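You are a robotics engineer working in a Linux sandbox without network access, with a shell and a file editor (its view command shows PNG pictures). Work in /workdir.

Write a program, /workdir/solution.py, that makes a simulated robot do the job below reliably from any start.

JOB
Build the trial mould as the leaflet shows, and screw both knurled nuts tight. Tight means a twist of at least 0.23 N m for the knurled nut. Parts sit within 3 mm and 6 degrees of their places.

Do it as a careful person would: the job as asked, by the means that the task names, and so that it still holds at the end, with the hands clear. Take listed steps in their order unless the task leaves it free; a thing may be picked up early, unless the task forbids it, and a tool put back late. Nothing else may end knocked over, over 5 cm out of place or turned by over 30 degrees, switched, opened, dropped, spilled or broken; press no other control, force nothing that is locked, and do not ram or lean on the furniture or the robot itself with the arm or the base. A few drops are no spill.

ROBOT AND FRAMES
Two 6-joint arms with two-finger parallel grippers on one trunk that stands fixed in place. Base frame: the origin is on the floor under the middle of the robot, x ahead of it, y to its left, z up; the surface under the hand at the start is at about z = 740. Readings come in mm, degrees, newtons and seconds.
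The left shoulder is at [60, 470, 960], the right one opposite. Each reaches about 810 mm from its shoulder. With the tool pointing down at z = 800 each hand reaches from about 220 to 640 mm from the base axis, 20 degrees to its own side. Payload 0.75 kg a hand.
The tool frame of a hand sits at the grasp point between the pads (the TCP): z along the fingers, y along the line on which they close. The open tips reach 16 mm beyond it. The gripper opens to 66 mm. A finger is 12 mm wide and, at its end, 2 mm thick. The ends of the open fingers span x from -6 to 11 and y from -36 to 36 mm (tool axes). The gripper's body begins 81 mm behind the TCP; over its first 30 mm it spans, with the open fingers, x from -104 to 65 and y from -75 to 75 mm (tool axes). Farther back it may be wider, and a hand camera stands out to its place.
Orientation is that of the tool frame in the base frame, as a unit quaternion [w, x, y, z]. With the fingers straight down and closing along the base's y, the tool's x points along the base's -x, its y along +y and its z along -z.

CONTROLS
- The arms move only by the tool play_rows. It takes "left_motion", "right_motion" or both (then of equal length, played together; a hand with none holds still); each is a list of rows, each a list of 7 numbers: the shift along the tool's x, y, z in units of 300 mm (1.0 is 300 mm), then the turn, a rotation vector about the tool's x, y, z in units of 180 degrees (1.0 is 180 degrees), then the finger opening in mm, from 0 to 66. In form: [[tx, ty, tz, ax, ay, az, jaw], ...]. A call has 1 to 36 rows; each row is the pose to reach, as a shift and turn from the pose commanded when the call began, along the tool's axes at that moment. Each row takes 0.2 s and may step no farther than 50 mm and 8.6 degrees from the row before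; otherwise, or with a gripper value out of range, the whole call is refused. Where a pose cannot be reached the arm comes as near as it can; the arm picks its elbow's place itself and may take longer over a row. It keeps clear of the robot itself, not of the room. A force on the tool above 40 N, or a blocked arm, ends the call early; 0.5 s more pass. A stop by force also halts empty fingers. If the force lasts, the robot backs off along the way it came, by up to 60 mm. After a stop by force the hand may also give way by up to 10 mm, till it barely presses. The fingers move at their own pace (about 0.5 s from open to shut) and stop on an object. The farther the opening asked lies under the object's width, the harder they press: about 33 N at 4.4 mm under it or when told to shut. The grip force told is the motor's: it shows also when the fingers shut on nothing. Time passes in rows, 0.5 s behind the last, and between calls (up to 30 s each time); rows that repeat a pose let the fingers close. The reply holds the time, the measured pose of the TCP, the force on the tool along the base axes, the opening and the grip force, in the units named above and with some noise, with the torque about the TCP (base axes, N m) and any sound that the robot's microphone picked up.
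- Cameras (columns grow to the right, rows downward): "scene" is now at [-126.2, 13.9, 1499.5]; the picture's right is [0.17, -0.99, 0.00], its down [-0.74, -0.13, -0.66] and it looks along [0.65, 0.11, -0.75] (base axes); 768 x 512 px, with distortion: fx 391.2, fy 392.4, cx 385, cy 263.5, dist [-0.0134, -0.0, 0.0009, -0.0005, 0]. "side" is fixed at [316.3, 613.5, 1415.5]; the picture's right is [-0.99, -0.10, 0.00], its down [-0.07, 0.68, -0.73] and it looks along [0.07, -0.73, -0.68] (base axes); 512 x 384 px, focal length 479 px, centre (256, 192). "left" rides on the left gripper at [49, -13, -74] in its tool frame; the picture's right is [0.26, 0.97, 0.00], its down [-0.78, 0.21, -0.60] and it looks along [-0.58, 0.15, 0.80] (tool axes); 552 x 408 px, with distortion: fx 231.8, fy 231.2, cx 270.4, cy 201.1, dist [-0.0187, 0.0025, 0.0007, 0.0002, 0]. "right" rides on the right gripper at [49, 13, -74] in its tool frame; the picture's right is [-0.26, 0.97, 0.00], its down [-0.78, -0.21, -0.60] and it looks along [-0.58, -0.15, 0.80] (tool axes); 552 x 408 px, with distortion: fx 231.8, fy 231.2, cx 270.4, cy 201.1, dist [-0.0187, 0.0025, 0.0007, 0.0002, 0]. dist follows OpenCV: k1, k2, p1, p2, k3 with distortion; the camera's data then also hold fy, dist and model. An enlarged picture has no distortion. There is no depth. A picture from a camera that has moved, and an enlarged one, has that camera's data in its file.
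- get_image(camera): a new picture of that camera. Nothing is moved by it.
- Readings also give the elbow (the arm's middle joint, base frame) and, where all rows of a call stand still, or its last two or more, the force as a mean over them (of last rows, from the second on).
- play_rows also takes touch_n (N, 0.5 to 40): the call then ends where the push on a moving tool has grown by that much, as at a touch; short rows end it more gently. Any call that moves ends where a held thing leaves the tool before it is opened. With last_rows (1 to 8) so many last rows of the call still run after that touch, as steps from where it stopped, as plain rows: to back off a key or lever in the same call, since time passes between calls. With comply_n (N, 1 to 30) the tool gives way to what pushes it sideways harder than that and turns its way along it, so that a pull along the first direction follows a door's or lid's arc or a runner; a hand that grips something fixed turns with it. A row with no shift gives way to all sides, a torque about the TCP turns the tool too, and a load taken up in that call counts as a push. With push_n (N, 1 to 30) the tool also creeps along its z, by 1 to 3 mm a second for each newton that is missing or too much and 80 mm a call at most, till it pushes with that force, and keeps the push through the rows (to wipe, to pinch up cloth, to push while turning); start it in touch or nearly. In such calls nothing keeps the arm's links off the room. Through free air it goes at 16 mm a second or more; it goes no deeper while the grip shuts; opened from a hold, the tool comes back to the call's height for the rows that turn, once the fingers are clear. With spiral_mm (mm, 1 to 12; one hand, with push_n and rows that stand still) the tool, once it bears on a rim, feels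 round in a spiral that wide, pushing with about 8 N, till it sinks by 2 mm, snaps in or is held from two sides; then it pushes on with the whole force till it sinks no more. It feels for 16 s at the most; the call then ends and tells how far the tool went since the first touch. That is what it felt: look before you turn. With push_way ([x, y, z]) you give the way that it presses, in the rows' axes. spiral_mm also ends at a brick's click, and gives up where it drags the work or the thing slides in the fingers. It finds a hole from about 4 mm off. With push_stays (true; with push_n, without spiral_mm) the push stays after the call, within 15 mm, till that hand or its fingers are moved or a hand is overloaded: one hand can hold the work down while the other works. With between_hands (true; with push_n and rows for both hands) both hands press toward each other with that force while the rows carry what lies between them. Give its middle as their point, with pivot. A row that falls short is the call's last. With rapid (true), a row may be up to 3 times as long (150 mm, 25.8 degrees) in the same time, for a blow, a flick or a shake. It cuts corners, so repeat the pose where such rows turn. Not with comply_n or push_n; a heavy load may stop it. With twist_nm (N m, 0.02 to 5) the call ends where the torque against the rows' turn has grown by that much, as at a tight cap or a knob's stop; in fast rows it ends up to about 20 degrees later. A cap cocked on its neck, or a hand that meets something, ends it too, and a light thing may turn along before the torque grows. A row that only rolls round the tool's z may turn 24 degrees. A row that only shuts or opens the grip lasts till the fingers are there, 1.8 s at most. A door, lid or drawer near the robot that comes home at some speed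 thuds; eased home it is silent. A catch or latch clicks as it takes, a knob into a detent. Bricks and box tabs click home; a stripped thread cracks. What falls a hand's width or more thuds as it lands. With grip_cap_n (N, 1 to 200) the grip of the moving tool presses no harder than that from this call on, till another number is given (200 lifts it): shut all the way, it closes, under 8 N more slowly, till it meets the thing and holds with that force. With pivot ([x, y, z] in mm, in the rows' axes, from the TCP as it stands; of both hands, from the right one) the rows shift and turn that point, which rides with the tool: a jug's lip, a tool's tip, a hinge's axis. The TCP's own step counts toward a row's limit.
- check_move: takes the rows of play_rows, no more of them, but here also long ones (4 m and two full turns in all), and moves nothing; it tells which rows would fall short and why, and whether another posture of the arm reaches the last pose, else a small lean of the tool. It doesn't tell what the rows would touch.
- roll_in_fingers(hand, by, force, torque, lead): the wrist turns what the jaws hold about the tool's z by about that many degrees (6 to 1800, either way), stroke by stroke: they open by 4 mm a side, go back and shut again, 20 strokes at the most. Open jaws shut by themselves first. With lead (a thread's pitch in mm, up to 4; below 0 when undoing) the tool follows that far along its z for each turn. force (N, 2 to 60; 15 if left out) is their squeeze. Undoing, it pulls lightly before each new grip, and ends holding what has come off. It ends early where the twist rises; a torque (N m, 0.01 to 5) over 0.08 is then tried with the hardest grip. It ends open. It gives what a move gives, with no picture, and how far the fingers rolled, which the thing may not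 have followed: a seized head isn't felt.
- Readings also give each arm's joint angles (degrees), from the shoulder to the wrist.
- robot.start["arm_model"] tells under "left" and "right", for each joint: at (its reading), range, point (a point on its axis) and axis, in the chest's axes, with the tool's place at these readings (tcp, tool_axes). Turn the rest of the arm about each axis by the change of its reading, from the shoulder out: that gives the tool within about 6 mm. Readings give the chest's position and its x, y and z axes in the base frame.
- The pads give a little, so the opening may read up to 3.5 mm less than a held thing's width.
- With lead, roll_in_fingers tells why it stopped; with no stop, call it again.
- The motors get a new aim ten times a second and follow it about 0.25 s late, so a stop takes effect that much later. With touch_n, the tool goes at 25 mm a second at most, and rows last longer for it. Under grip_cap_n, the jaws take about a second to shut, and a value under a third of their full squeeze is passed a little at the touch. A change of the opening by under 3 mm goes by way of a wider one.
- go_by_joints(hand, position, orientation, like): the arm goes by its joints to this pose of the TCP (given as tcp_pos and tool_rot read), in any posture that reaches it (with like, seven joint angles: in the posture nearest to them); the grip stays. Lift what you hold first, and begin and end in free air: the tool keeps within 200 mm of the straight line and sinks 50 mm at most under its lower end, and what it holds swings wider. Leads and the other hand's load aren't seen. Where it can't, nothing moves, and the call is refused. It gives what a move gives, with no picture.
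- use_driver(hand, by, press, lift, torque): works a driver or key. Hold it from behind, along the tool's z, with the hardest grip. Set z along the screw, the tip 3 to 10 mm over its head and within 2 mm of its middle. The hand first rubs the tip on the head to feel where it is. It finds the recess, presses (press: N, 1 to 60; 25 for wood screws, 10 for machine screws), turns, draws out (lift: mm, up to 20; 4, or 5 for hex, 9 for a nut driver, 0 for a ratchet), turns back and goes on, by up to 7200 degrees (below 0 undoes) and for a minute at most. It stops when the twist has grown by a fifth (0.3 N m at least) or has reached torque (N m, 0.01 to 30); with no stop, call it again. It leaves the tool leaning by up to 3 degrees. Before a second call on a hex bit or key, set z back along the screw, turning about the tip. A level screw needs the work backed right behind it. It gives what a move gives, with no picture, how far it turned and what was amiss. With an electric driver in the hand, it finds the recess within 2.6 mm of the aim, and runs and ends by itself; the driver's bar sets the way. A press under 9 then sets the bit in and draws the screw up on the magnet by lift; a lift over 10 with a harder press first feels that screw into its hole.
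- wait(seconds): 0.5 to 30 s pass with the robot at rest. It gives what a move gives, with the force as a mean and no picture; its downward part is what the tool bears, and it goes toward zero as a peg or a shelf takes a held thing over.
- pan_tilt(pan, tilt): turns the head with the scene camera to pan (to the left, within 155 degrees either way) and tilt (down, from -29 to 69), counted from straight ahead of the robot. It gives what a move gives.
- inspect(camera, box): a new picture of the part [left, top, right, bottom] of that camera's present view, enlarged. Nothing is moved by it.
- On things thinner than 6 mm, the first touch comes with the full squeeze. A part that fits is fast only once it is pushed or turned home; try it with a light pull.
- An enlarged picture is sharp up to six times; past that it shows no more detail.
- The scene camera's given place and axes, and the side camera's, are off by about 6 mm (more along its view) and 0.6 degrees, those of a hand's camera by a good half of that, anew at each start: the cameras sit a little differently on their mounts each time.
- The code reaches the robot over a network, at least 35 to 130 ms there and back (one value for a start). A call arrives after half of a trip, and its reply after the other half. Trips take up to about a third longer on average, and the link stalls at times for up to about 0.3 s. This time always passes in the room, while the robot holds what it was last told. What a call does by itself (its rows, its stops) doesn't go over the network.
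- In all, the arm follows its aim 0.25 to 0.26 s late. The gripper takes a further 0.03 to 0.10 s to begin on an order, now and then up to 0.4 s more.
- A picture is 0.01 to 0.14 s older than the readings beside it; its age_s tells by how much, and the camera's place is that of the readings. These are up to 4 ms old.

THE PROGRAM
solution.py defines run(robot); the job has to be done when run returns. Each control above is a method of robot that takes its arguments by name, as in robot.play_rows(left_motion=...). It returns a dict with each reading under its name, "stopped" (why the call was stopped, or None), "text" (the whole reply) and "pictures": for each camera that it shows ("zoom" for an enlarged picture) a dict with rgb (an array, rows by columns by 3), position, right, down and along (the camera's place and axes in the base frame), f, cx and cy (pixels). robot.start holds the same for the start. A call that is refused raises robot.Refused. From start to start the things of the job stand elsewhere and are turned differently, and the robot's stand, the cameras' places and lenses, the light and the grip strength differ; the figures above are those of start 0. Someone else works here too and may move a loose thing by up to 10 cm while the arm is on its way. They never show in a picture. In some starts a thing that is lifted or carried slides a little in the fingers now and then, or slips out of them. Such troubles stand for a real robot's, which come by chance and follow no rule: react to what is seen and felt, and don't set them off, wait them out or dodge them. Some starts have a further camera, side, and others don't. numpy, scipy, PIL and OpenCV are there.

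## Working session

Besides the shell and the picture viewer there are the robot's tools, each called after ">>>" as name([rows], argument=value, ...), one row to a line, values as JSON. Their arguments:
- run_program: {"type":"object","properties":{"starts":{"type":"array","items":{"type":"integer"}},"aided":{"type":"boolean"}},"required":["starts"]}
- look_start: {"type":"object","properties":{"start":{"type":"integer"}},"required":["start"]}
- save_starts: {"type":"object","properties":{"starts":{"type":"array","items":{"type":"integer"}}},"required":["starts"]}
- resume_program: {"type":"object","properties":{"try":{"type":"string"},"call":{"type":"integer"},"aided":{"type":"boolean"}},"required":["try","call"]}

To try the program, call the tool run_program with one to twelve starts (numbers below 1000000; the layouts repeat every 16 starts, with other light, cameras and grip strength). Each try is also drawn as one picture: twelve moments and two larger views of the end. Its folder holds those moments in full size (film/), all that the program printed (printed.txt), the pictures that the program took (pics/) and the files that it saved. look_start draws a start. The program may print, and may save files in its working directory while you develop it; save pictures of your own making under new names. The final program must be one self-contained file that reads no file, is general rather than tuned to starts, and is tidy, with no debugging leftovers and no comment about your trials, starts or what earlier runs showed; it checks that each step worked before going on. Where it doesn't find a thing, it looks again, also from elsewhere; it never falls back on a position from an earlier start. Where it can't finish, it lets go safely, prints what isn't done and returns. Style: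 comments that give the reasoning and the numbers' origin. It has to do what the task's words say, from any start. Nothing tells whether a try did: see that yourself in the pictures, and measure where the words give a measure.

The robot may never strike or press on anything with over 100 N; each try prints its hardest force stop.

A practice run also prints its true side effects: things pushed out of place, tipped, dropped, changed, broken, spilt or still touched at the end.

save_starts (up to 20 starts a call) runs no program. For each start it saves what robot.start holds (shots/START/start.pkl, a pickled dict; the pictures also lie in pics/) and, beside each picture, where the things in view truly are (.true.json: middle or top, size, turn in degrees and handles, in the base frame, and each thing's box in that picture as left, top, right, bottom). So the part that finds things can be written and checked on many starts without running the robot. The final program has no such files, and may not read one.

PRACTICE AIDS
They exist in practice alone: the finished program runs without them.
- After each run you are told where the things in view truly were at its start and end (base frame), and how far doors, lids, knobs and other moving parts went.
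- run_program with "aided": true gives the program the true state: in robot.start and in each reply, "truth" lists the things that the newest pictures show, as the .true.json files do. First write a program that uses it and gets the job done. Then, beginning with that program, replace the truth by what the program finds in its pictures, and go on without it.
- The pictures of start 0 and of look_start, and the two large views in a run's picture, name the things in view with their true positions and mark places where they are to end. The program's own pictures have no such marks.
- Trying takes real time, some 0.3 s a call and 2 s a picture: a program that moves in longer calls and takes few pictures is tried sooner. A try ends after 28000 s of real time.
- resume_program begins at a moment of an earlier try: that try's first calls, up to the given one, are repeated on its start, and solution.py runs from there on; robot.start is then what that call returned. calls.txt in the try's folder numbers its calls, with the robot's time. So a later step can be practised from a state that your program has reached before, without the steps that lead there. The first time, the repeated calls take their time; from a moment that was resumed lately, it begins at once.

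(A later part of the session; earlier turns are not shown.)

>>> run_program(starts=[206,207,208,209,210,211])

```text
start 206: the program ran to its end; ended at 1348 s after 722 calls; force stops 0; side effects: none; picture: runs/051_start206/film.png
truly, at the start (base frame, mm): mould base plate middle [533.0, -90.0, 796.0], turned -86.0 degrees; ejector plate middle [375.0, 142.0, 770.0], turned -152.0 degrees; core plate middle [493.0, 90.0, 749.0], turned -91.0 degrees; cavity plate middle [586.0, 106.0, 750.0], turned -76.0 degrees; riser block middle [390.0, 66.0, 756.0], turned 74.0 degrees; return spring middle [306.0, -302.0, 750.0], turned 24.0 degrees; copper insert middle [333.0, -6.0, 750.0], turned -83.0 degrees; guide bush middle [598.0, -265.0, 753.0], turned -141.0 degrees; riser block middle [353.0, -92.0, 756.0], turned -161.0 degrees; return spring middle [465.0, -327.0, 750.0], turned 169.0 degrees; copper insert middle [377.0, -281.0, 750.0], turned 180.0 degrees; guide bush middle [364.0, -211.0, 753.0], turned 18.0 degrees; sprue bush middle [430.0, -251.0, 755.0], turned 114.0 degrees; locating ring middle [434.0, -37.0, 745.0], turned -149.0 degrees; knurled nut middle [380.0, -157.0, 748.0], turned 156.0 degrees; knurled nut middle [614.0, -135.0, 748.0], turned -23.0 degrees
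truly, at the end (base frame, mm): mould base plate middle [497.0, -234.0, 796.0], turned -106.0 degrees; ejector plate middle [498.0, -234.0, 786.0], turned 74.0 degrees; core plate middle [498.0, -233.0, 797.0], turned -106.0 degrees; cavity plate middle [497.0, -234.0, 816.0], turned -107.0 degrees; riser block middle [483.0, -282.0, 772.0], turned -107.0 degrees; return spring middle [481.0, -229.0, 778.0], turned 57.0 degrees; copper insert middle [492.0, -254.0, 806.0], turned -106.0 degrees; guide bush middle [483.0, -281.0, 823.0], turned -79.0 degrees; riser block middle [512.0, -186.0, 772.0], turned -106.0 degrees; return spring middle [512.0, -238.0, 778.0], turned -127.0 degrees; copper insert middle [504.0, -213.0, 806.0], turned -107.0 degrees; guide bush middle [511.0, -186.0, 823.0], turned 47.0 degrees; sprue bush middle [497.0, -234.0, 825.0], turned 107.0 degrees; locating ring middle [498.0, -235.0, 831.0], turned -140.0 degrees; knurled nut middle [483.0, -282.0, 844.0], turned 148.0 degrees; knurled nut middle [511.0, -186.0, 844.0], turned 49.0 degrees
Looking again: the right arm stopped in row 1 (right hand): the held thing left the tool; the commanded pose is now the measured one.
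The mould is built, its nuts tight.

start 207: the program ran to its end; ended at 1498 s after 758 calls; force stops 0; side effects: none; picture: runs/051_start207/film.png
truly, at the start (base frame, mm): mould base plate middle [561.0, 146.0, 796.0], turned -89.0 degrees; ejector plate middle [374.0, 222.0, 770.0], turned 5.0 degrees; core plate middle [452.0, 356.0, 749.0], turned 3.0 degrees; cavity plate middle [580.0, 315.0, 750.0], turned -88.0 degrees; riser block middle [460.0, 209.0, 756.0], turned 169.0 degrees; return spring middle [328.0, -150.0, 750.0], turned -75.0 degrees; copper insert middle [355.0, 318.0, 750.0], turned -85.0 degrees; guide bush middle [627.0, -138.0, 753.0], turned 52.0 degrees; riser block middle [377.0, 146.0, 756.0], turned -1.0 degrees; return spring middle [500.0, -25.0, 750.0], turned 46.0 degrees; copper insert middle [561.0, -160.0, 750.0], turned -111.0 degrees; guide bush middle [370.0, -24.0, 753.0], turned -4.0 degrees; sprue bush middle [320.0, -24.0, 755.0], turned 109.0 degrees; locating ring middle [445.0, -53.0, 745.0], turned -6.0 degrees; knurled nut middle [556.0, -36.0, 748.0], turned 119.0 degrees; knurled nut middle [544.0, -108.0, 748.0], turned 92.0 degrees
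truly, at the end (base frame, mm): mould base plate middle [533.0, 276.0, 796.0], turned -86.0 degrees; ejector plate middle [533.0, 275.0, 786.0], turned -86.0 degrees; core plate middle [533.0, 276.0, 797.0], turned -86.0 degrees; cavity plate middle [533.0, 275.0, 816.0], turned 94.0 degrees; riser block middle [538.0, 226.0, 772.0], turned 95.0 degrees; return spring middle [549.0, 277.0, 778.0], turned -49.0 degrees; copper insert middle [531.0, 297.0, 806.0], turned -86.0 degrees; guide bush middle [537.0, 226.0, 823.0], turned 20.0 degrees; riser block middle [530.0, 325.0, 772.0], turned -85.0 degrees; return spring middle [517.0, 274.0, 778.0], turned 70.0 degrees; copper insert middle [534.0, 255.0, 806.0], turned -86.0 degrees; guide bush middle [529.0, 325.0, 823.0], turned 45.0 degrees; sprue bush middle [532.0, 275.0, 825.0], turned 83.0 degrees; locating ring middle [532.0, 275.0, 831.0], turned -5.0 degrees; knurled nut middle [530.0, 326.0, 844.0], turned 56.0 degrees; knurled nut middle [537.0, 226.0, 844.0], turned 58.0 degrees
The mould is built, its nuts tight.

start 208: the program ran to its end; ended at 1494 s after 782 calls; force stops 0; side effects: none; picture: runs/051_start208/film.png
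truly, at the start (base frame, mm): mould base plate middle [492.0, -22.0, 796.0], turned -83.0 degrees; ejector plate middle [336.0, -62.0, 770.0], turned -94.0 degrees; core plate middle [432.0, 164.0, 749.0], turned -100.0 degrees; cavity plate middle [526.0, 196.0, 750.0], turned 91.0 degrees; riser block middle [296.0, 122.0, 756.0], turned -120.0 degrees; return spring middle [455.0, -141.0, 750.0], turned -136.0 degrees; copper insert middle [291.0, -178.0, 750.0], turned -56.0 degrees; guide bush middle [511.0, -315.0, 753.0], turned -64.0 degrees; riser block middle [285.0, 49.0, 756.0], turned 113.0 degrees; return spring middle [388.0, 7.0, 750.0], turned -142.0 degrees; copper insert middle [368.0, -142.0, 750.0], turned -51.0 degrees; guide bush middle [445.0, -219.0, 753.0], turned 61.0 degrees; sprue bush middle [513.0, -168.0, 755.0], turned -57.0 degrees; locating ring middle [348.0, -275.0, 745.0], turned -61.0 degrees; knurled nut middle [269.0, -41.0, 748.0], turned 1.0 degrees; knurled nut middle [498.0, -255.0, 748.0], turned 140.0 degrees
truly, at the end (base frame, mm): mould base plate middle [476.0, -167.0, 796.0], turned -88.0 degrees; ejector plate middle [476.0, -168.0, 786.0], turned 92.0 degrees; core plate middle [476.0, -167.0, 797.0], turned 92.0 degrees; cavity plate middle [476.0, -167.0, 816.0], turned -88.0 degrees; riser block middle [477.0, -217.0, 772.0], turned -88.0 degrees; return spring middle [460.0, -167.0, 778.0], turned -72.0 degrees; copper insert middle [476.0, -146.0, 806.0], turned 92.0 degrees; guide bush middle [477.0, -217.0, 823.0], turned 8.0 degrees; riser block middle [474.0, -118.0, 772.0], turned 92.0 degrees; return spring middle [492.0, -167.0, 778.0], turned -81.0 degrees; copper insert middle [477.0,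 -188.0, 806.0], turned -88.0 degrees; guide bush middle [474.0, -118.0, 823.0], turned 179.0 degrees; sprue bush middle [476.0, -168.0, 825.0], turned 44.0 degrees; locating ring middle [476.0, -168.0, 831.0], turned -1.0 degrees; knurled nut middle [477.0, -217.0, 844.0], turned 17.0 degrees; knurled nut middle [474.0, -117.0, 844.0], turned 123.0 degrees
Looking again: not where it was: spring.
Looking again: the left arm stopped in row 11 (left hand): the held thing left the tool; the commanded pose is now the measured one.
Looking again: the cavity plate isn't seen on its seat.
Looking again: the fingers didn't get down beside the knurled nut.
The mould is built, its nuts tight.

start 209: the program ran to its end; ended at 1346 s after 703 calls; force stops 0; side effects: none; picture: runs/051_start209/film.png
truly, at the start (base frame, mm): mould base plate middle [510.0, 38.0, 796.0], turned -72.0 degrees; ejector plate middle [323.0, 302.0, 770.0], turned 130.0 degrees; core plate middle [427.0, 258.0, 749.0], turned -98.0 degrees; cavity plate middle [533.0, 228.0, 750.0], turned -77.0 degrees; riser block middle [335.0, 182.0, 756.0], turned -68.0 degrees; return spring middle [292.0, -154.0, 750.0], turned -139.0 degrees; copper insert middle [395.0, -85.0, 750.0], turned -109.0 degrees; guide bush middle [599.0, -209.0, 753.0], turned 84.0 degrees; riser block middle [332.0, -217.0, 756.0], turned 30.0 degrees; return spring middle [388.0, 94.0, 750.0], turned 145.0 degrees; copper insert middle [484.0, -192.0, 750.0], turned -46.0 degrees; guide bush middle [281.0, 73.0, 753.0], turned 140.0 degrees; sprue bush middle [345.0, 63.0, 755.0], turned -110.0 degrees; locating ring middle [294.0, -57.0, 745.0], turned 23.0 degrees; knurled nut middle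 [463.0, -91.0, 748.0], turned -7.0 degrees; knurled nut middle [336.0, 9.0, 748.0], turned 16.0 degrees
truly, at the end (base frame, mm): mould base plate middle [452.0, 165.0, 796.0], turned -72.0 degrees; ejector plate middle [452.0, 165.0, 786.0], turned 108.0 degrees; core plate middle [452.0, 164.0, 797.0], turned -72.0 degrees; cavity plate middle [452.0, 164.0, 816.0], turned -72.0 degrees; riser block middle [437.0, 212.0, 772.0], turned -72.0 degrees; return spring middle [467.0, 170.0, 778.0], turned -175.0 degrees; copper insert middle [445.0, 184.0, 806.0], turned -72.0 degrees; guide bush middle [467.0, 117.0, 823.0], turned 171.0 degrees; riser block middle [467.0, 117.0, 772.0], turned -72.0 degrees; return spring middle [436.0, 160.0, 778.0], turned 72.0 degrees; copper insert middle [458.0, 144.0, 806.0], turned 108.0 degrees; guide bush middle [437.0, 212.0, 823.0], turned 114.0 degrees; sprue bush middle [452.0, 164.0, 825.0], turned -101.0 degrees; locating ring middle [451.0, 164.0, 831.0], turned 12.0 degrees; knurled nut middle [467.0, 117.0, 844.0], turned -78.0 degrees; knurled nut middle [437.0, 213.0, 844.0], turned -45.0 degrees
Looking again: the left arm stopped in row 11 (left hand): the held thing left the tool; the commanded pose is now the measured one.
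Looking again: not where it was: bush.
The mould is built, its nuts tight.

start 210: the program ran to its end; ended at 1402 s after 763 calls; force stops 0; side effects: none; picture: runs/051_start210/film.png
truly, at the start (base frame, mm): mould base plate middle [540.0, -25.0, 796.0], turned -90.0 degrees; ejector plate middle [332.0, 214.0, 770.0], turned 178.0 degrees; core plate middle [487.0, 160.0, 749.0], turned -97.0 degrees; cavity plate middle [592.0, 153.0, 750.0], turned -82.0 degrees; riser block middle [571.0, -184.0, 756.0], turned -122.0 degrees; return spring middle [332.0, 79.0, 750.0], turned 50.0 degrees; copper insert middle [358.0, -287.0, 750.0], turned 72.0 degrees; guide bush middle [617.0, -97.0, 753.0], turned -94.0 degrees; riser block middle [401.0, 46.0, 756.0], turned 154.0 degrees; return spring middle [429.0, -230.0, 750.0], turned -132.0 degrees; copper insert middle [622.0, -281.0, 750.0], turned 40.0 degrees; guide bush middle [375.0, -73.0, 753.0], turned 26.0 degrees; sprue bush middle [459.0, 64.0, 755.0], turned -3.0 degrees; locating ring middle [400.0, -136.0, 745.0], turned 17.0 degrees; knurled nut middle [562.0, -265.0, 748.0], turned -149.0 degrees; knurled nut middle [339.0, -228.0, 748.0], turned -51.0 degrees
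truly, at the end (base frame, mm): mould base plate middle [468.0, -213.0, 796.0], turned -111.0 degrees; ejector plate middle [468.0, -213.0, 786.0], turned 69.0 degrees; core plate middle [468.0, -213.0, 797.0], turned -111.0 degrees; cavity plate middle [467.0, -213.0, 816.0], turned -111.0 degrees; riser block middle [486.0, -166.0, 772.0], turned -111.0 degrees; return spring middle [483.0, -219.0, 778.0], turned 61.0 degrees; copper insert middle [475.0, -194.0, 806.0], turned 69.0 degrees; guide bush middle [486.0, -166.0, 823.0], turned -41.0 degrees; riser block middle [451.0, -260.0, 772.0], turned 69.0 degrees; return spring middle [453.0, -208.0, 778.0], turned -103.0 degrees; copper insert middle [461.0, -233.0, 806.0], turned 69.0 degrees; guide bush middle [450.0, -260.0, 823.0], turned 53.0 degrees; sprue bush middle [467.0, -213.0, 825.0], turned -33.0 degrees; locating ring middle [467.0, -213.0, 831.0], turned 141.0 degrees; knurled nut middle [451.0, -260.0, 844.0], turned -139.0 degrees; knurled nut middle [486.0, -166.0, 844.0], turned -51.0 degrees
The mould is built, its nuts tight.

start 211: the program ran to its end; ended at 1483 s after 787 calls; force stops 0; side effects: none; picture: runs/051_start211/film.png
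truly, at the start (base frame, mm): mould base plate middle [528.0, -23.0, 796.0], turned -92.0 degrees; ejector plate middle [360.0, 188.0, 770.0], turned 62.0 degrees; core plate middle [485.0, 167.0, 749.0], turned 97.0 degrees; cavity plate middle [591.0, 155.0, 750.0], turned -91.0 degrees; riser block middle [383.0, 92.0, 756.0], turned -36.0 degrees; return spring middle [574.0, -205.0, 750.0], turned -173.0 degrees; copper insert middle [328.0, 21.0, 750.0], turned 152.0 degrees; guide bush middle [383.0, -274.0, 753.0], turned 15.0 degrees; riser block middle [328.0, -105.0, 756.0], turned 0.0 degrees; return spring middle [512.0, -180.0, 750.0], turned -173.0 degrees; copper insert middle [472.0, -229.0, 750.0], turned -139.0 degrees; guide bush middle [381.0, 32.0, 753.0], turned -91.0 degrees; sprue bush middle [612.0, -90.0, 755.0], turned 122.0 degrees; locating ring middle [357.0, -195.0, 745.0], turned 113.0 degrees; knurled nut middle [436.0, -298.0, 748.0], turned 134.0 degrees; knurled nut middle [568.0, -153.0, 748.0], turned -99.0 degrees
truly, at the end (base frame, mm): mould base plate middle [481.0, -186.0, 796.0], turned -107.0 degrees; ejector plate middle [481.0, -186.0, 786.0], turned 73.0 degrees; core plate middle [481.0, -186.0, 797.0], turned 74.0 degrees; cavity plate middle [481.0, -186.0, 816.0], turned -107.0 degrees; riser block middle [467.0, -234.0, 772.0], turned -106.0 degrees; return spring middle [497.0, -191.0, 778.0], turned -131.0 degrees; copper insert middle [475.0, -206.0, 806.0], turned -106.0 degrees; guide bush middle [495.0, -139.0, 823.0], turned 58.0 degrees; riser block middle [495.0, -139.0, 772.0], turned 74.0 degrees; return spring middle [466.0, -181.0, 778.0], turned -71.0 degrees; copper insert middle [487.0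, -166.0, 806.0], turned -106.0 degrees; guide bush middle [466.0, -234.0, 823.0], turned -158.0 degrees; sprue bush middle [481.0, -186.0, 825.0], turned -156.0 degrees; locating ring middle [481.0, -187.0, 831.0], turned 146.0 degrees; knurled nut middle [495.0, -139.0, 844.0], turned 138.0 degrees; knurled nut middle [467.0, -234.0, 844.0], turned 12.0 degrees
Looking again: not where it was: insert.
The mould is built, its nuts tight.
```

View /workdir/runs/051_start208/film.png

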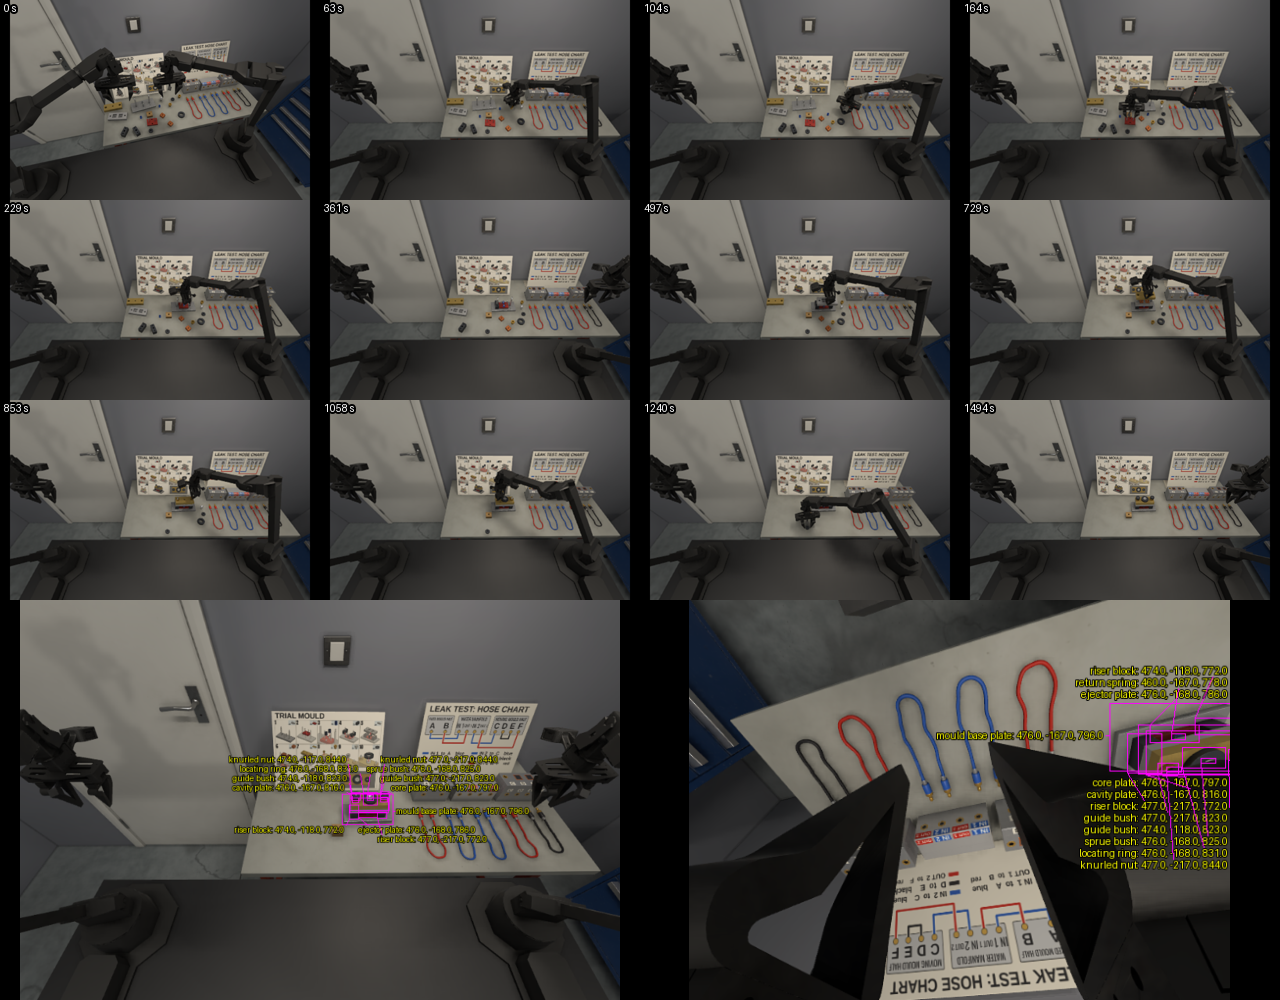

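>>> run_program(starts=[212,213,214,215,216,217])

```text
start 212: the program ran to its end; ended at 1842 s after 749 calls; force stops 1, the hardest at 40 N; side effects: none; picture: runs/052_start212/film.png
truly, at the start (base frame, mm): mould base plate middle [490.0, 25.0, 796.0], turned -90.0 degrees; ejector plate middle [288.0, 217.0, 770.0], turned 49.0 degrees; core plate middle [426.0, 198.0, 749.0], turned -71.0 degrees; cavity plate middle [530.0, 195.0, 750.0], turned -95.0 degrees; riser block middle [326.0, -215.0, 756.0], turned 79.0 degrees; return spring middle [305.0, -155.0, 750.0], turned 24.0 degrees; copper insert middle [321.0, -45.0, 750.0], turned 51.0 degrees; guide bush middle [383.0, 64.0, 753.0], turned 99.0 degrees; riser block middle [328.0, 116.0, 756.0], turned -101.0 degrees; return spring middle [379.0, -71.0, 750.0], turned -45.0 degrees; copper insert middle [278.0, 54.0, 750.0], turned 14.0 degrees; guide bush middle [308.0, -269.0, 753.0], turned 122.0 degrees; sprue bush middle [566.0, 17.0, 755.0], turned -16.0 degrees; locating ring middle [476.0, -230.0, 745.0], turned 76.0 degrees; knurled nut middle [537.0, -145.0, 748.0], turned -47.0 degrees; knurled nut middle [481.0, -104.0, 748.0], turned -11.0 degrees
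truly, at the end (base frame, mm): mould base plate middle [439.0, -149.0, 796.0], turned -96.0 degrees; ejector plate middle [439.0, -149.0, 786.0], turned 84.0 degrees; core plate middle [439.0, -149.0, 797.0], turned -96.0 degrees; cavity plate middle [439.0, -149.0, 816.0], turned -97.0 degrees; riser block middle [444.0, -99.0, 772.0], turned 84.0 degrees; return spring middle [423.0, -148.0, 778.0], turned 51.0 degrees; copper insert middle [441.0, -128.0, 806.0], turned 84.0 degrees; guide bush middle [433.0, -199.0, 823.0], turned 93.0 degrees; riser block middle [434.0, -199.0, 772.0], turned -97.0 degrees; return spring middle [455.0, -151.0, 778.0], turned 18.0 degrees; copper insert middle [437.0, -170.0, 806.0], turned 84.0 degrees; guide bush middle [444.0, -100.0, 823.0], turned 112.0 degrees; sprue bush middle [439.0, -150.0, 825.0], turned 26.0 degrees; locating ring middle [439.0, -150.0, 831.0], turned 135.0 degrees; knurled nut middle [444.0, -100.0, 844.0], turned 106.0 degrees; knurled nut middle [395.0, -7.0, 768.0], turned -46.0 degrees
Looking again: the right arm stopped in row 3 (right hand): the force on the tool passed its limit at 40 N (the readings are from after the stop); the commanded pose is now the measured one.
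Looking again: there is no way to move the knurled nut.
Looking again: there is no way to move the knurled nut.
Looking again: there is no way to move the knurled nut.
Looking again: there is no way to move the knurled nut.
Looking again: there is no way to move the knurled nut.
Looking again: there is no way to move the knurled nut.
Looking again: there is no way to move the knurled nut.
Looking again: there is no way to move the knurled nut.
Looking again: there is no way to move the knurled nut.
Looking again: there is no way to move the knurled nut.
Looking again: there is no way to move the knurled nut.
Looking again: there is no way to move the knurled nut.
Looking again: there is no way to move the knurled nut.
Looking again: there is no way to move the knurled nut.
Looking again: there is no way to move the knurled nut.
Looking again: there is no way to move the knurled nut.
Looking again: there is no way to move the knurled nut.
Looking again: there is no way to move the knurled nut.
Looking again: there is no way to move the knurled nut.
Looking again: there is no way to move the knurled nut.
Not fitted: knurled nut.

start 213: the program ran to its end; ended at 1594 s after 842 calls; force stops 0; side effects: none; picture: runs/052_start213/film.png
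truly, at the start (base frame, mm): mould base plate middle [614.0, -75.0, 796.0], turned -94.0 degrees; ejector plate middle [400.0, 122.0, 770.0], turned -63.0 degrees; core plate middle [515.0, 108.0, 749.0], turned -114.0 degrees; cavity plate middle [643.0, 121.0, 750.0], turned -82.0 degrees; riser block middle [417.0, -58.0, 756.0], turned -94.0 degrees; return spring middle [485.0, -154.0, 750.0], turned -1.0 degrees; copper insert middle [528.0, -47.0, 750.0], turned -129.0 degrees; guide bush middle [519.0, -215.0, 753.0], turned 81.0 degrees; riser block middle [611.0, -221.0, 756.0], turned -63.0 degrees; return spring middle [470.0, -192.0, 750.0], turned -96.0 degrees; copper insert middle [635.0, -348.0, 750.0], turned -78.0 degrees; guide bush middle [378.0, -292.0, 753.0], turned -82.0 degrees; sprue bush middle [528.0, -276.0, 755.0], turned 149.0 degrees; locating ring middle [452.0, -304.0, 745.0], turned -114.0 degrees; knurled nut middle [544.0, -365.0, 748.0], turned 170.0 degrees; knurled nut middle [408.0, -180.0, 748.0], turned 104.0 degrees
truly, at the end (base frame, mm): mould base plate middle [505.0, -265.0, 796.0], turned -115.0 degrees; ejector plate middle [506.0, -265.0, 786.0], turned -116.0 degrees; core plate middle [506.0, -265.0, 797.0], turned -115.0 degrees; cavity plate middle [506.0, -265.0, 816.0], turned -115.0 degrees; riser block middle [527.0, -220.0, 772.0], turned -115.0 degrees; return spring middle [520.0, -272.0, 778.0], turned 63.0 degrees; copper insert middle [497.0, -284.0, 806.0], turned -115.0 degrees; guide bush middle [484.0, -310.0, 823.0], turned -71.0 degrees; riser block middle [483.0, -310.0, 772.0], turned -115.0 degrees; return spring middle [491.0, -259.0, 778.0], turned 9.0 degrees; copper insert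 middle [515.0, -246.0, 806.0], turned -115.0 degrees; guide bush middle [526.0, -220.0, 823.0], turned 25.0 degrees; sprue bush middle [506.0, -266.0, 825.0], turned -172.0 degrees; locating ring middle [506.0, -266.0, 831.0], turned -86.0 degrees; knurled nut middle [484.0, -310.0, 844.0], turned 106.0 degrees; knurled nut middle [526.0, -220.0, 844.0], turned 103.0 degrees
Looking again: not where it was: riser.
Looking again: the right arm stopped in row 8 (right hand): the held thing left the tool; the commanded pose is now the measured one.
Looking again: the right arm stopped in row 8 (right hand): the held thing left the tool; the commanded pose is now the measured one.
Looking again: the copper insert lies another way than it seemed to.
The mould is built, its nuts tight.

start 214: the program ran to its end; ended at 1286 s after 741 calls; force stops 0; side effects: none; picture: runs/052_start214/film.png
truly, at the start (base frame, mm): mould base plate middle [571.0, 174.0, 796.0], turned 90.0 degrees; ejector plate middle [388.0, 382.0, 770.0], turned -90.0 degrees; core plate middle [481.0, 402.0, 749.0], turned -99.0 degrees; cavity plate middle [585.0, 377.0, 750.0], turned -79.0 degrees; riser block middle [360.0, 241.0, 756.0], turned -23.0 degrees; return spring middle [494.0, 208.0, 750.0], turned 53.0 degrees; copper insert middle [421.0, 280.0, 750.0], turned -45.0 degrees; guide bush middle [605.0, 37.0, 753.0], turned 39.0 degrees; riser block middle [315.0, 406.0, 756.0], turned -14.0 degrees; return spring middle [333.0, -93.0, 750.0], turned 65.0 degrees; copper insert middle [369.0, 161.0, 750.0], turned 67.0 degrees; guide bush middle [361.0, 66.0, 753.0], turned 49.0 degrees; sprue bush middle [460.0, -22.0, 755.0], turned 116.0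 degrees; locating ring middle [445.0, 72.0, 745.0], turned -43.0 degrees; knurled nut middle [583.0, -43.0, 748.0], turned 21.0 degrees; knurled nut middle [527.0, 19.0, 748.0], turned 106.0 degrees
truly, at the end (base frame, mm): mould base plate middle [508.0, 294.0, 796.0], turned 109.0 degrees; ejector plate middle [508.0, 294.0, 786.0], turned -71.0 degrees; core plate middle [508.0, 294.0, 797.0], turned 109.0 degrees; cavity plate middle [508.0, 294.0, 816.0], turned -72.0 degrees; riser block middle [524.0, 247.0, 772.0], turned -71.0 degrees; return spring middle [493.0, 290.0, 778.0], turned 48.0 degrees; copper insert middle [501.0, 314.0, 806.0], turned -71.0 degrees; guide bush middle [524.0, 247.0, 823.0], turned -24.0 degrees; riser block middle [492.0, 342.0, 772.0], turned -71.0 degrees; return spring middle [523.0, 299.0, 778.0], turned 128.0 degrees; copper insert middle [514.0, 274.0, 806.0], turned 109.0 degrees; guide bush middle [492.0, 342.0, 823.0], turned 30.0 degrees; sprue bush middle [507.0, 294.0, 825.0], turned 97.0 degrees; locating ring middle [507.0, 294.0, 831.0], turned -82.0 degrees; knurled nut middle [524.0, 247.0, 844.0], turned 4.0 degrees; knurled nut middle [492.0, 342.0, 844.0], turned 28.0 degrees
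The mould is built, its nuts tight.

start 215: the program ran to its end; ended at 1800 s after 865 calls; force stops 0; side effects: none; picture: runs/052_start215/film.png
truly, at the start (base frame, mm): mould base plate middle [533.0, 28.0, 796.0], turned -86.0 degrees; ejector plate middle [364.0, 227.0, 770.0], turned -78.0 degrees; core plate middle [474.0, 224.0, 749.0], turned -97.0 degrees; cavity plate middle [591.0, 226.0, 750.0], turned -83.0 degrees; riser block middle [352.0, 137.0, 756.0], turned 66.0 degrees; return spring middle [609.0, -37.0, 750.0], turned 133.0 degrees; copper insert middle [380.0, 28.0, 750.0], turned 45.0 degrees; guide bush middle [432.0, 82.0, 753.0], turned -18.0 degrees; riser block middle [557.0, -126.0, 756.0], turned 115.0 degrees; return spring middle [421.0, 126.0, 750.0], turned -152.0 degrees; copper insert middle [507.0, -192.0, 750.0], turned -154.0 degrees; guide bush middle [455.0, -116.0, 753.0], turned 28.0 degrees; sprue bush middle [338.0, -242.0, 755.0], turned -122.0 degrees; locating ring middle [425.0, -259.0, 745.0], turned 39.0 degrees; knurled nut middle [502.0, -269.0, 748.0], turned 3.0 degrees; knurled nut middle [602.0, -198.0, 748.0], turned 115.0 degrees
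truly, at the end (base frame, mm): mould base plate middle [459.0, 192.0, 796.0], turned -77.0 degrees; ejector plate middle [458.0, 192.0, 786.0], turned -77.0 degrees; core plate middle [459.0, 192.0, 797.0], turned 103.0 degrees; cavity plate middle [459.0, 193.0, 816.0], turned -76.0 degrees; riser block middle [447.0, 241.0, 772.0], turned 102.0 degrees; return spring middle [474.0, 195.0, 778.0], turned 163.0 degrees; copper insert middle [454.0, 213.0, 806.0], turned 103.0 degrees; guide bush middle [447.0, 241.0, 823.0], turned -151.0 degrees; riser block middle [470.0, 144.0, 772.0], turned 103.0 degrees; return spring middle [443.0, 188.0, 778.0], turned 91.0 degrees; copper insert middle [463.0, 172.0, 806.0], turned 104.0 degrees; guide bush middle [470.0, 144.0, 823.0], turned 51.0 degrees; sprue bush middle [458.0, 193.0, 825.0], turned -108.0 degrees; locating ring middle [458.0, 193.0, 831.0], turned 55.0 degrees; knurled nut middle [470.0, 144.0, 844.0], turned -14.0 degrees; knurled nut middle [448.0, 241.0, 844.0], turned 85.0 degrees
Looking again: not where it was: core, insert.
The mould is built, its nuts tight.

start 216: the program ran to its end; ended at 1557 s after 833 calls; force stops 0; side effects: none; picture: runs/052_start216/film.png
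truly, at the start (base frame, mm): mould base plate middle [490.0, -44.0, 796.0], turned -88.0 degrees; ejector plate middle [313.0, 177.0, 770.0], turned -130.0 degrees; core plate middle [420.0, 145.0, 749.0], turned -92.0 degrees; cavity plate middle [533.0, 156.0, 750.0], turned -81.0 degrees; riser block middle [283.0, 45.0, 756.0], turned 70.0 degrees; return spring middle [489.0, -205.0, 750.0], turned -72.0 degrees; copper insert middle [318.0, -74.0, 750.0], turned 163.0 degrees; guide bush middle [565.0, -55.0, 753.0], turned 83.0 degrees; riser block middle [391.0, -260.0, 756.0], turned -115.0 degrees; return spring middle [380.0, -111.0, 750.0], turned -158.0 degrees; copper insert middle [399.0, 32.0, 750.0], turned -38.0 degrees; guide bush middle [507.0, -255.0, 753.0], turned -109.0 degrees; sprue bush middle [287.0, -18.0, 755.0], turned 121.0 degrees; locating ring middle [296.0, -291.0, 745.0], turned 62.0 degrees; knurled nut middle [561.0, -244.0, 748.0], turned -41.0 degrees; knurled nut middle [434.0, -175.0, 748.0], turned -55.0 degrees
truly, at the end (base frame, mm): mould base plate middle [445.0, -196.0, 796.0], turned -102.0 degrees; ejector plate middle [444.0, -196.0, 786.0], turned -102.0 degrees; core plate middle [445.0, -196.0, 797.0], turned 78.0 degrees; cavity plate middle [444.0, -197.0, 816.0], turned -102.0 degrees; riser block middle [435.0, -245.0, 772.0], turned 78.0 degrees; return spring middle [429.0, -193.0, 778.0], turned -45.0 degrees; copper insert middle [449.0, -176.0, 806.0], turned -102.0 degrees; guide bush middle [434.0, -245.0, 823.0], turned 149.0 degrees; riser block middle [454.0, -147.0, 772.0], turned -102.0 degrees; return spring middle [460.0, -199.0, 778.0], turned -109.0 degrees; copper insert middle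 [441.0, -217.0, 806.0], turned -102.0 degrees; guide bush middle [455.0, -147.0, 823.0], turned -177.0 degrees; sprue bush middle [445.0, -197.0, 825.0], turned 21.0 degrees; locating ring middle [445.0, -197.0, 831.0], turned 102.0 degrees; knurled nut middle [434.0, -245.0, 844.0], turned -79.0 degrees; knurled nut middle [455.0, -147.0, 844.0], turned 1.0 degrees
Looking again: the right arm stopped in row 1 (right hand): the held thing left the tool; the commanded pose is now the measured one.
Looking again: the right arm stopped in row 9 (right hand): the held thing left the tool; the commanded pose is now the measured one.
Looking again: not where it was: sprue.
Looking again: the sprue bush lies another way than it seemed to.
Looking again: the sprue bush lies another way than it seemed to.
The mould is built, its nuts tight.

start 217: the program ran to its end; ended at 1324 s after 717 calls; force stops 0; side effects: none; picture: runs/052_start217/film.png
truly, at the start (base frame, mm): mould base plate middle [573.0, -5.0, 796.0], turned -97.0 degrees; ejector plate middle [365.0, 240.0, 770.0], turned 39.0 degrees; core plate middle [474.0, 216.0, 749.0], turned -95.0 degrees; cavity plate middle [570.0, 213.0, 750.0], turned -96.0 degrees; riser block middle [386.0, 151.0, 756.0], turned 96.0 degrees; return spring middle [436.0, -205.0, 750.0], turned 44.0 degrees; copper insert middle [353.0, -262.0, 750.0], turned 26.0 degrees; guide bush middle [479.0, -76.0, 753.0], turned -147.0 degrees; riser block middle [362.0, 17.0, 756.0], turned 99.0 degrees; return spring middle [318.0, -53.0, 750.0], turned 60.0 degrees; copper insert middle [464.0, 96.0, 750.0], turned -172.0 degrees; guide bush middle [389.0, -142.0, 753.0], turned -20.0 degrees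; sprue bush middle [306.0, 96.0, 755.0], turned 64.0 degrees; locating ring middle [541.0, -158.0, 745.0], turned 51.0 degrees; knurled nut middle [558.0, -248.0, 748.0], turned -169.0 degrees; knurled nut middle [404.0, 93.0, 748.0], turned 34.0 degrees
truly, at the end (base frame, mm): mould base plate middle [463.0, -188.0, 796.0], turned -112.0 degrees; ejector plate middle [463.0, -188.0, 786.0], turned 68.0 degrees; core plate middle [463.0, -188.0, 797.0], turned -112.0 degrees; cavity plate middle [463.0, -188.0, 816.0], turned -112.0 degrees; riser block middle [444.0, -234.0, 772.0], turned -112.0 degrees; return spring middle [448.0, -182.0, 778.0], turned 63.0 degrees; copper insert middle [471.0, -168.0, 806.0], turned 68.0 degrees; guide bush middle [481.0, -142.0, 823.0], turned -159.0 degrees; riser block middle [482.0, -141.0, 772.0], turned 68.0 degrees; return spring middle [478.0, -193.0, 778.0], turned 69.0 degrees; copper insert middle [455.0, -207.0, 806.0], turned 68.0 degrees; guide bush middle [444.0, -234.0, 823.0], turned -10.0 degrees; sprue bush middle [462.0, -188.0, 825.0], turned 11.0 degrees; locating ring middle [462.0, -187.0, 831.0], turned 69.0 degrees; knurled nut middle [482.0, -141.0, 844.0], turned -157.0 degrees; knurled nut middle [444.0, -234.0, 844.0], turned 45.0 degrees
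The mould is built, its nuts tight.
```

```bash
cd /workdir; cat runs/052_start212/printed.txt | head -3 | cut -c1-100; awk '{print $1,$2,$4}' runs/052_start212/calls.txt | sed -n '650,690p' | tr '\n' ';'; ls runs/052_start212/pics/*.png | xargs -n1 basename | tail -112 | head -40 | tr '\n' ' '; cat dev/sheet.py
```

```text
Looking again: the right arm stopped in row 3 (right hand): the force on the tool passed its limit a
Looking again: there is no way to move the knurled nut.
Looking again: there is no way to move the knurled nut.
650 1147.2 play_rows;651 1149.0 play_rows;652 1156.9 play_rows;653 1157.7 play_rows;654 1158.7 play_rows;655 1169.7 play_rows;656 1170.4 play_rows;657 1171.2 play_rows;658 1172.9 play_rows;659 1174.7 play_rows;660 1182.5 play_rows;661 1183.4 play_rows;662 1184.4 play_rows;663 1195.0 play_rows;664 1195.7 play_rows;665 1196.5 play_rows;666 1197.9 play_rows;667 1199.7 play_rows;668 1207.5 play_rows;669 1208.3 play_rows;670 1209.2 play_rows;671 1219.8 play_rows;672 1220.6 play_rows;673 1221.4 play_rows;674 1223.4 play_rows;675 1225.2 play_rows;676 1233.0 play_rows;677 1233.8 play_rows;678 1234.8 play_rows;679 1241.3 play_rows;680 1242.1 play_rows;681 1242.8 play_rows;682 1243.6 play_rows;683 1244.4 play_rows;684 1245.3 play_rows;685 1246.0 play_rows;686 1246.8 play_rows;687 1247.8 play_rows;688 1248.6 play_rows;689 1249.3 play_rows;690 1250.1 play_rows;230_left.png 239_left.png 248_right.png 258_right.png 261_right.png 280_right.png 282_right.png 289_right.png 297_left.png 306_left.png 313_left.png 320_left.png 328_right.png 336_right.png 338_right.png 341_right.png 355_right.png 357_right.png 364_right.png 367_right.png 370_right.png 377_right.png 380_left.png 389_left.png 397_right.png 406_right.png 408_right.png 410_right.png 417_right.png 420_left.png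 429_left.png 437_right.png 444_right.png 447_right.png 450_right.png 459_right.png 468_right.png 471_right.png 478_right.png 482_right.png # sheet.py RUN n1 n2 ... -> /tmp/sheet.png
import sys,glob,cv2,numpy as np
run=sys.argv[1]; ims=[]
for n in sys.argv[2:]:
    f=glob.glob('/workdir/runs/%s/pics/%03d_*.png'%(run,int(n)))[0]
    im=cv2.imread(f); im=cv2.resize(im,(552,408)); cv2.putText(im,f.split('/')[-1],(5,20),0,.7,(0,255,255),2); ims.append(im)
while len(ims)%3: ims.append(ims[0]*0)
cv2.imwrite('/tmp/sheet.png',np.vstack([np.hstack(ims[i:i+3]) for i in range(0,len(ims),3)]))
```

View /workdir/runs/052_start212/film.png

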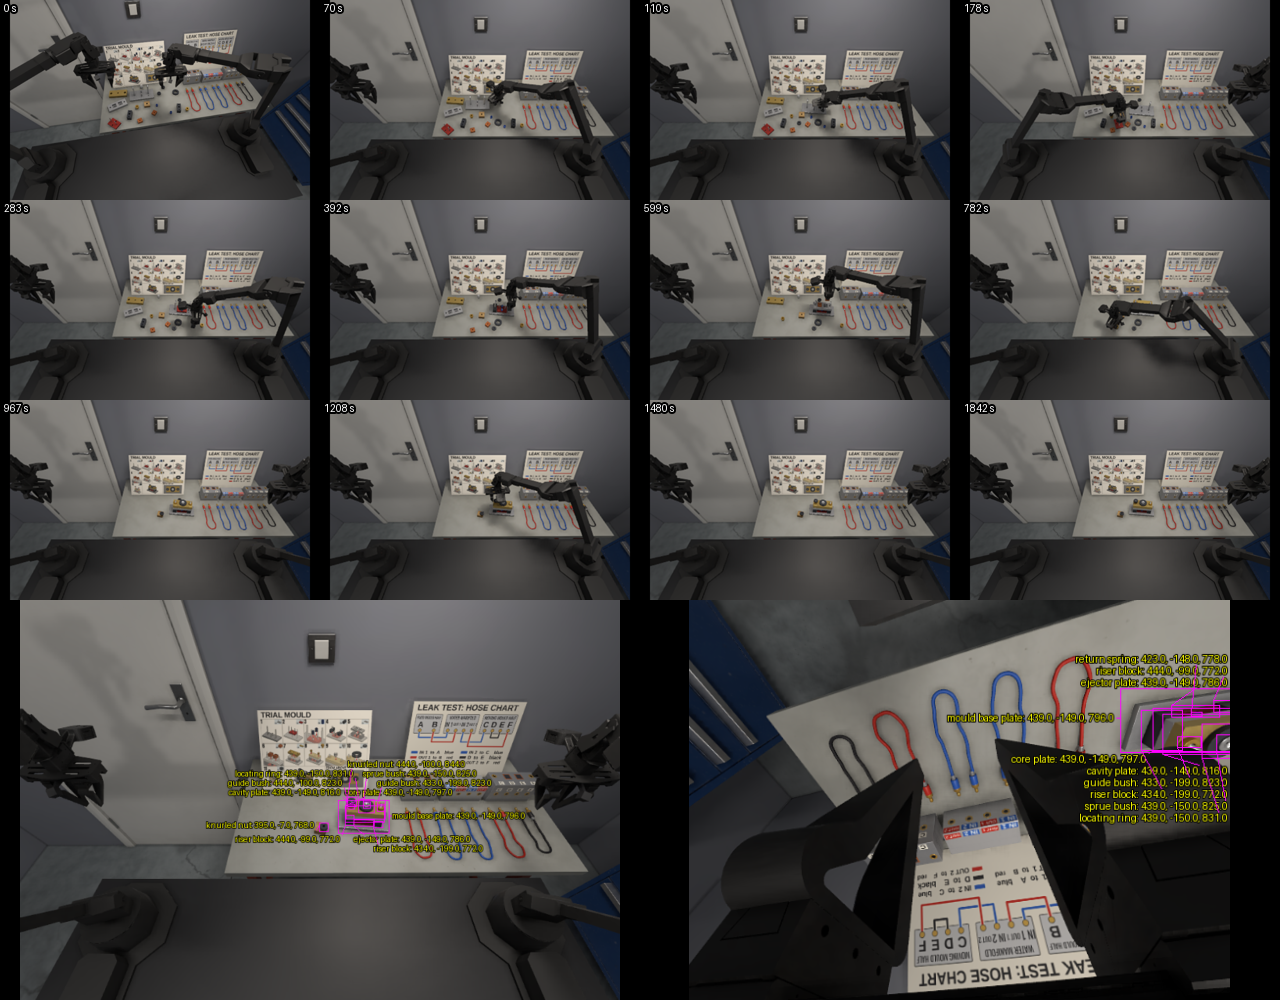

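```bash
cd /workdir; ls runs/052_start212/pics/*.png | xargs -n1 basename | sed 's/.png//' | awk -F_ '$1>480' | head -60 | tr '\n' ' '; echo;  ls runs/052_start212/pics/*.png | xargs -n1 basename | sed 's/.png//' | awk -F_ '$1<110' | tr '\n' ' '; echo; awk '$2>900 && $2<990 {print $1,$2,$4}' runs/052_start212/calls.txt | tr '\n' ';'
```

```text
482_right 492_right 496_left 503_left 511_right 520_right 524_right 533_right 536_left 545_left 553_right 560_right 562_right 564_right 572_right 574_right 581_right 583_right 585_right 591_right 593_right 599_right 607_right 614_right 621_right 626_right 636_zoom 637_zoom 639_right 647_right 655_right 661_right 664_right 666_right 764_right 769_zoom 770_zoom 771_zoom 772_zoom 773_zoom 774_zoom 775_zoom 777_zoom 778_zoom 779_zoom 780_zoom 781_zoom 782_zoom 784_zoom 785_zoom 786_zoom 787_zoom 788_zoom 789_zoom 791_zoom 792_zoom 793_zoom 794_zoom 795_zoom 796_zoom 
000_left 000_right 000_scene 000_side 007_scene 008_zoom 009_zoom 012_right 014_right 022_right 031_right 038_right 047_right 061_right 074_right 086_right 088_right 091_right 099_right 109_left 
542 901.3 play_rows;543 901.4 get_image;544 903.6 play_rows;545 905.1 play_rows;546 906.1 play_rows;547 907.7 play_rows;548 910.4 play_rows;549 910.4 get_image;550 913.1 play_rows;551 914.9 play_rows;552 916.8 play_rows;553 918.6 play_rows;554 920.4 play_rows;555 922.2 play_rows;556 922.3 get_image;557 924.8 play_rows;558 926.6 play_rows;559 928.4 play_rows;560 930.2 play_rows;561 932.1 play_rows;562 933.9 play_rows;563 934.0 get_image;564 936.2 play_rows;565 938.1 play_rows;566 939.9 play_rows;567 941.7 play_rows;568 943.5 play_rows;569 945.3 play_rows;570 945.4 get_image;571 947.2 play_rows;572 948.3 play_rows;573 952.4 play_rows;574 952.5 get_image;575 955.8 play_rows;576 956.8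 play_rows;577 958.2 play_rows;578 959.2 play_rows;579 960.8 play_rows;580 961.6 play_rows;581 962.4 go_by_joints;582 966.8 play_rows;583 966.8 inspect;584 966.9 inspect;
```

```bash
cd /workdir; python dev/sheet.py 052_start212 593 599 607 614 621 626 636 637 639
```

```text
(no output)
```

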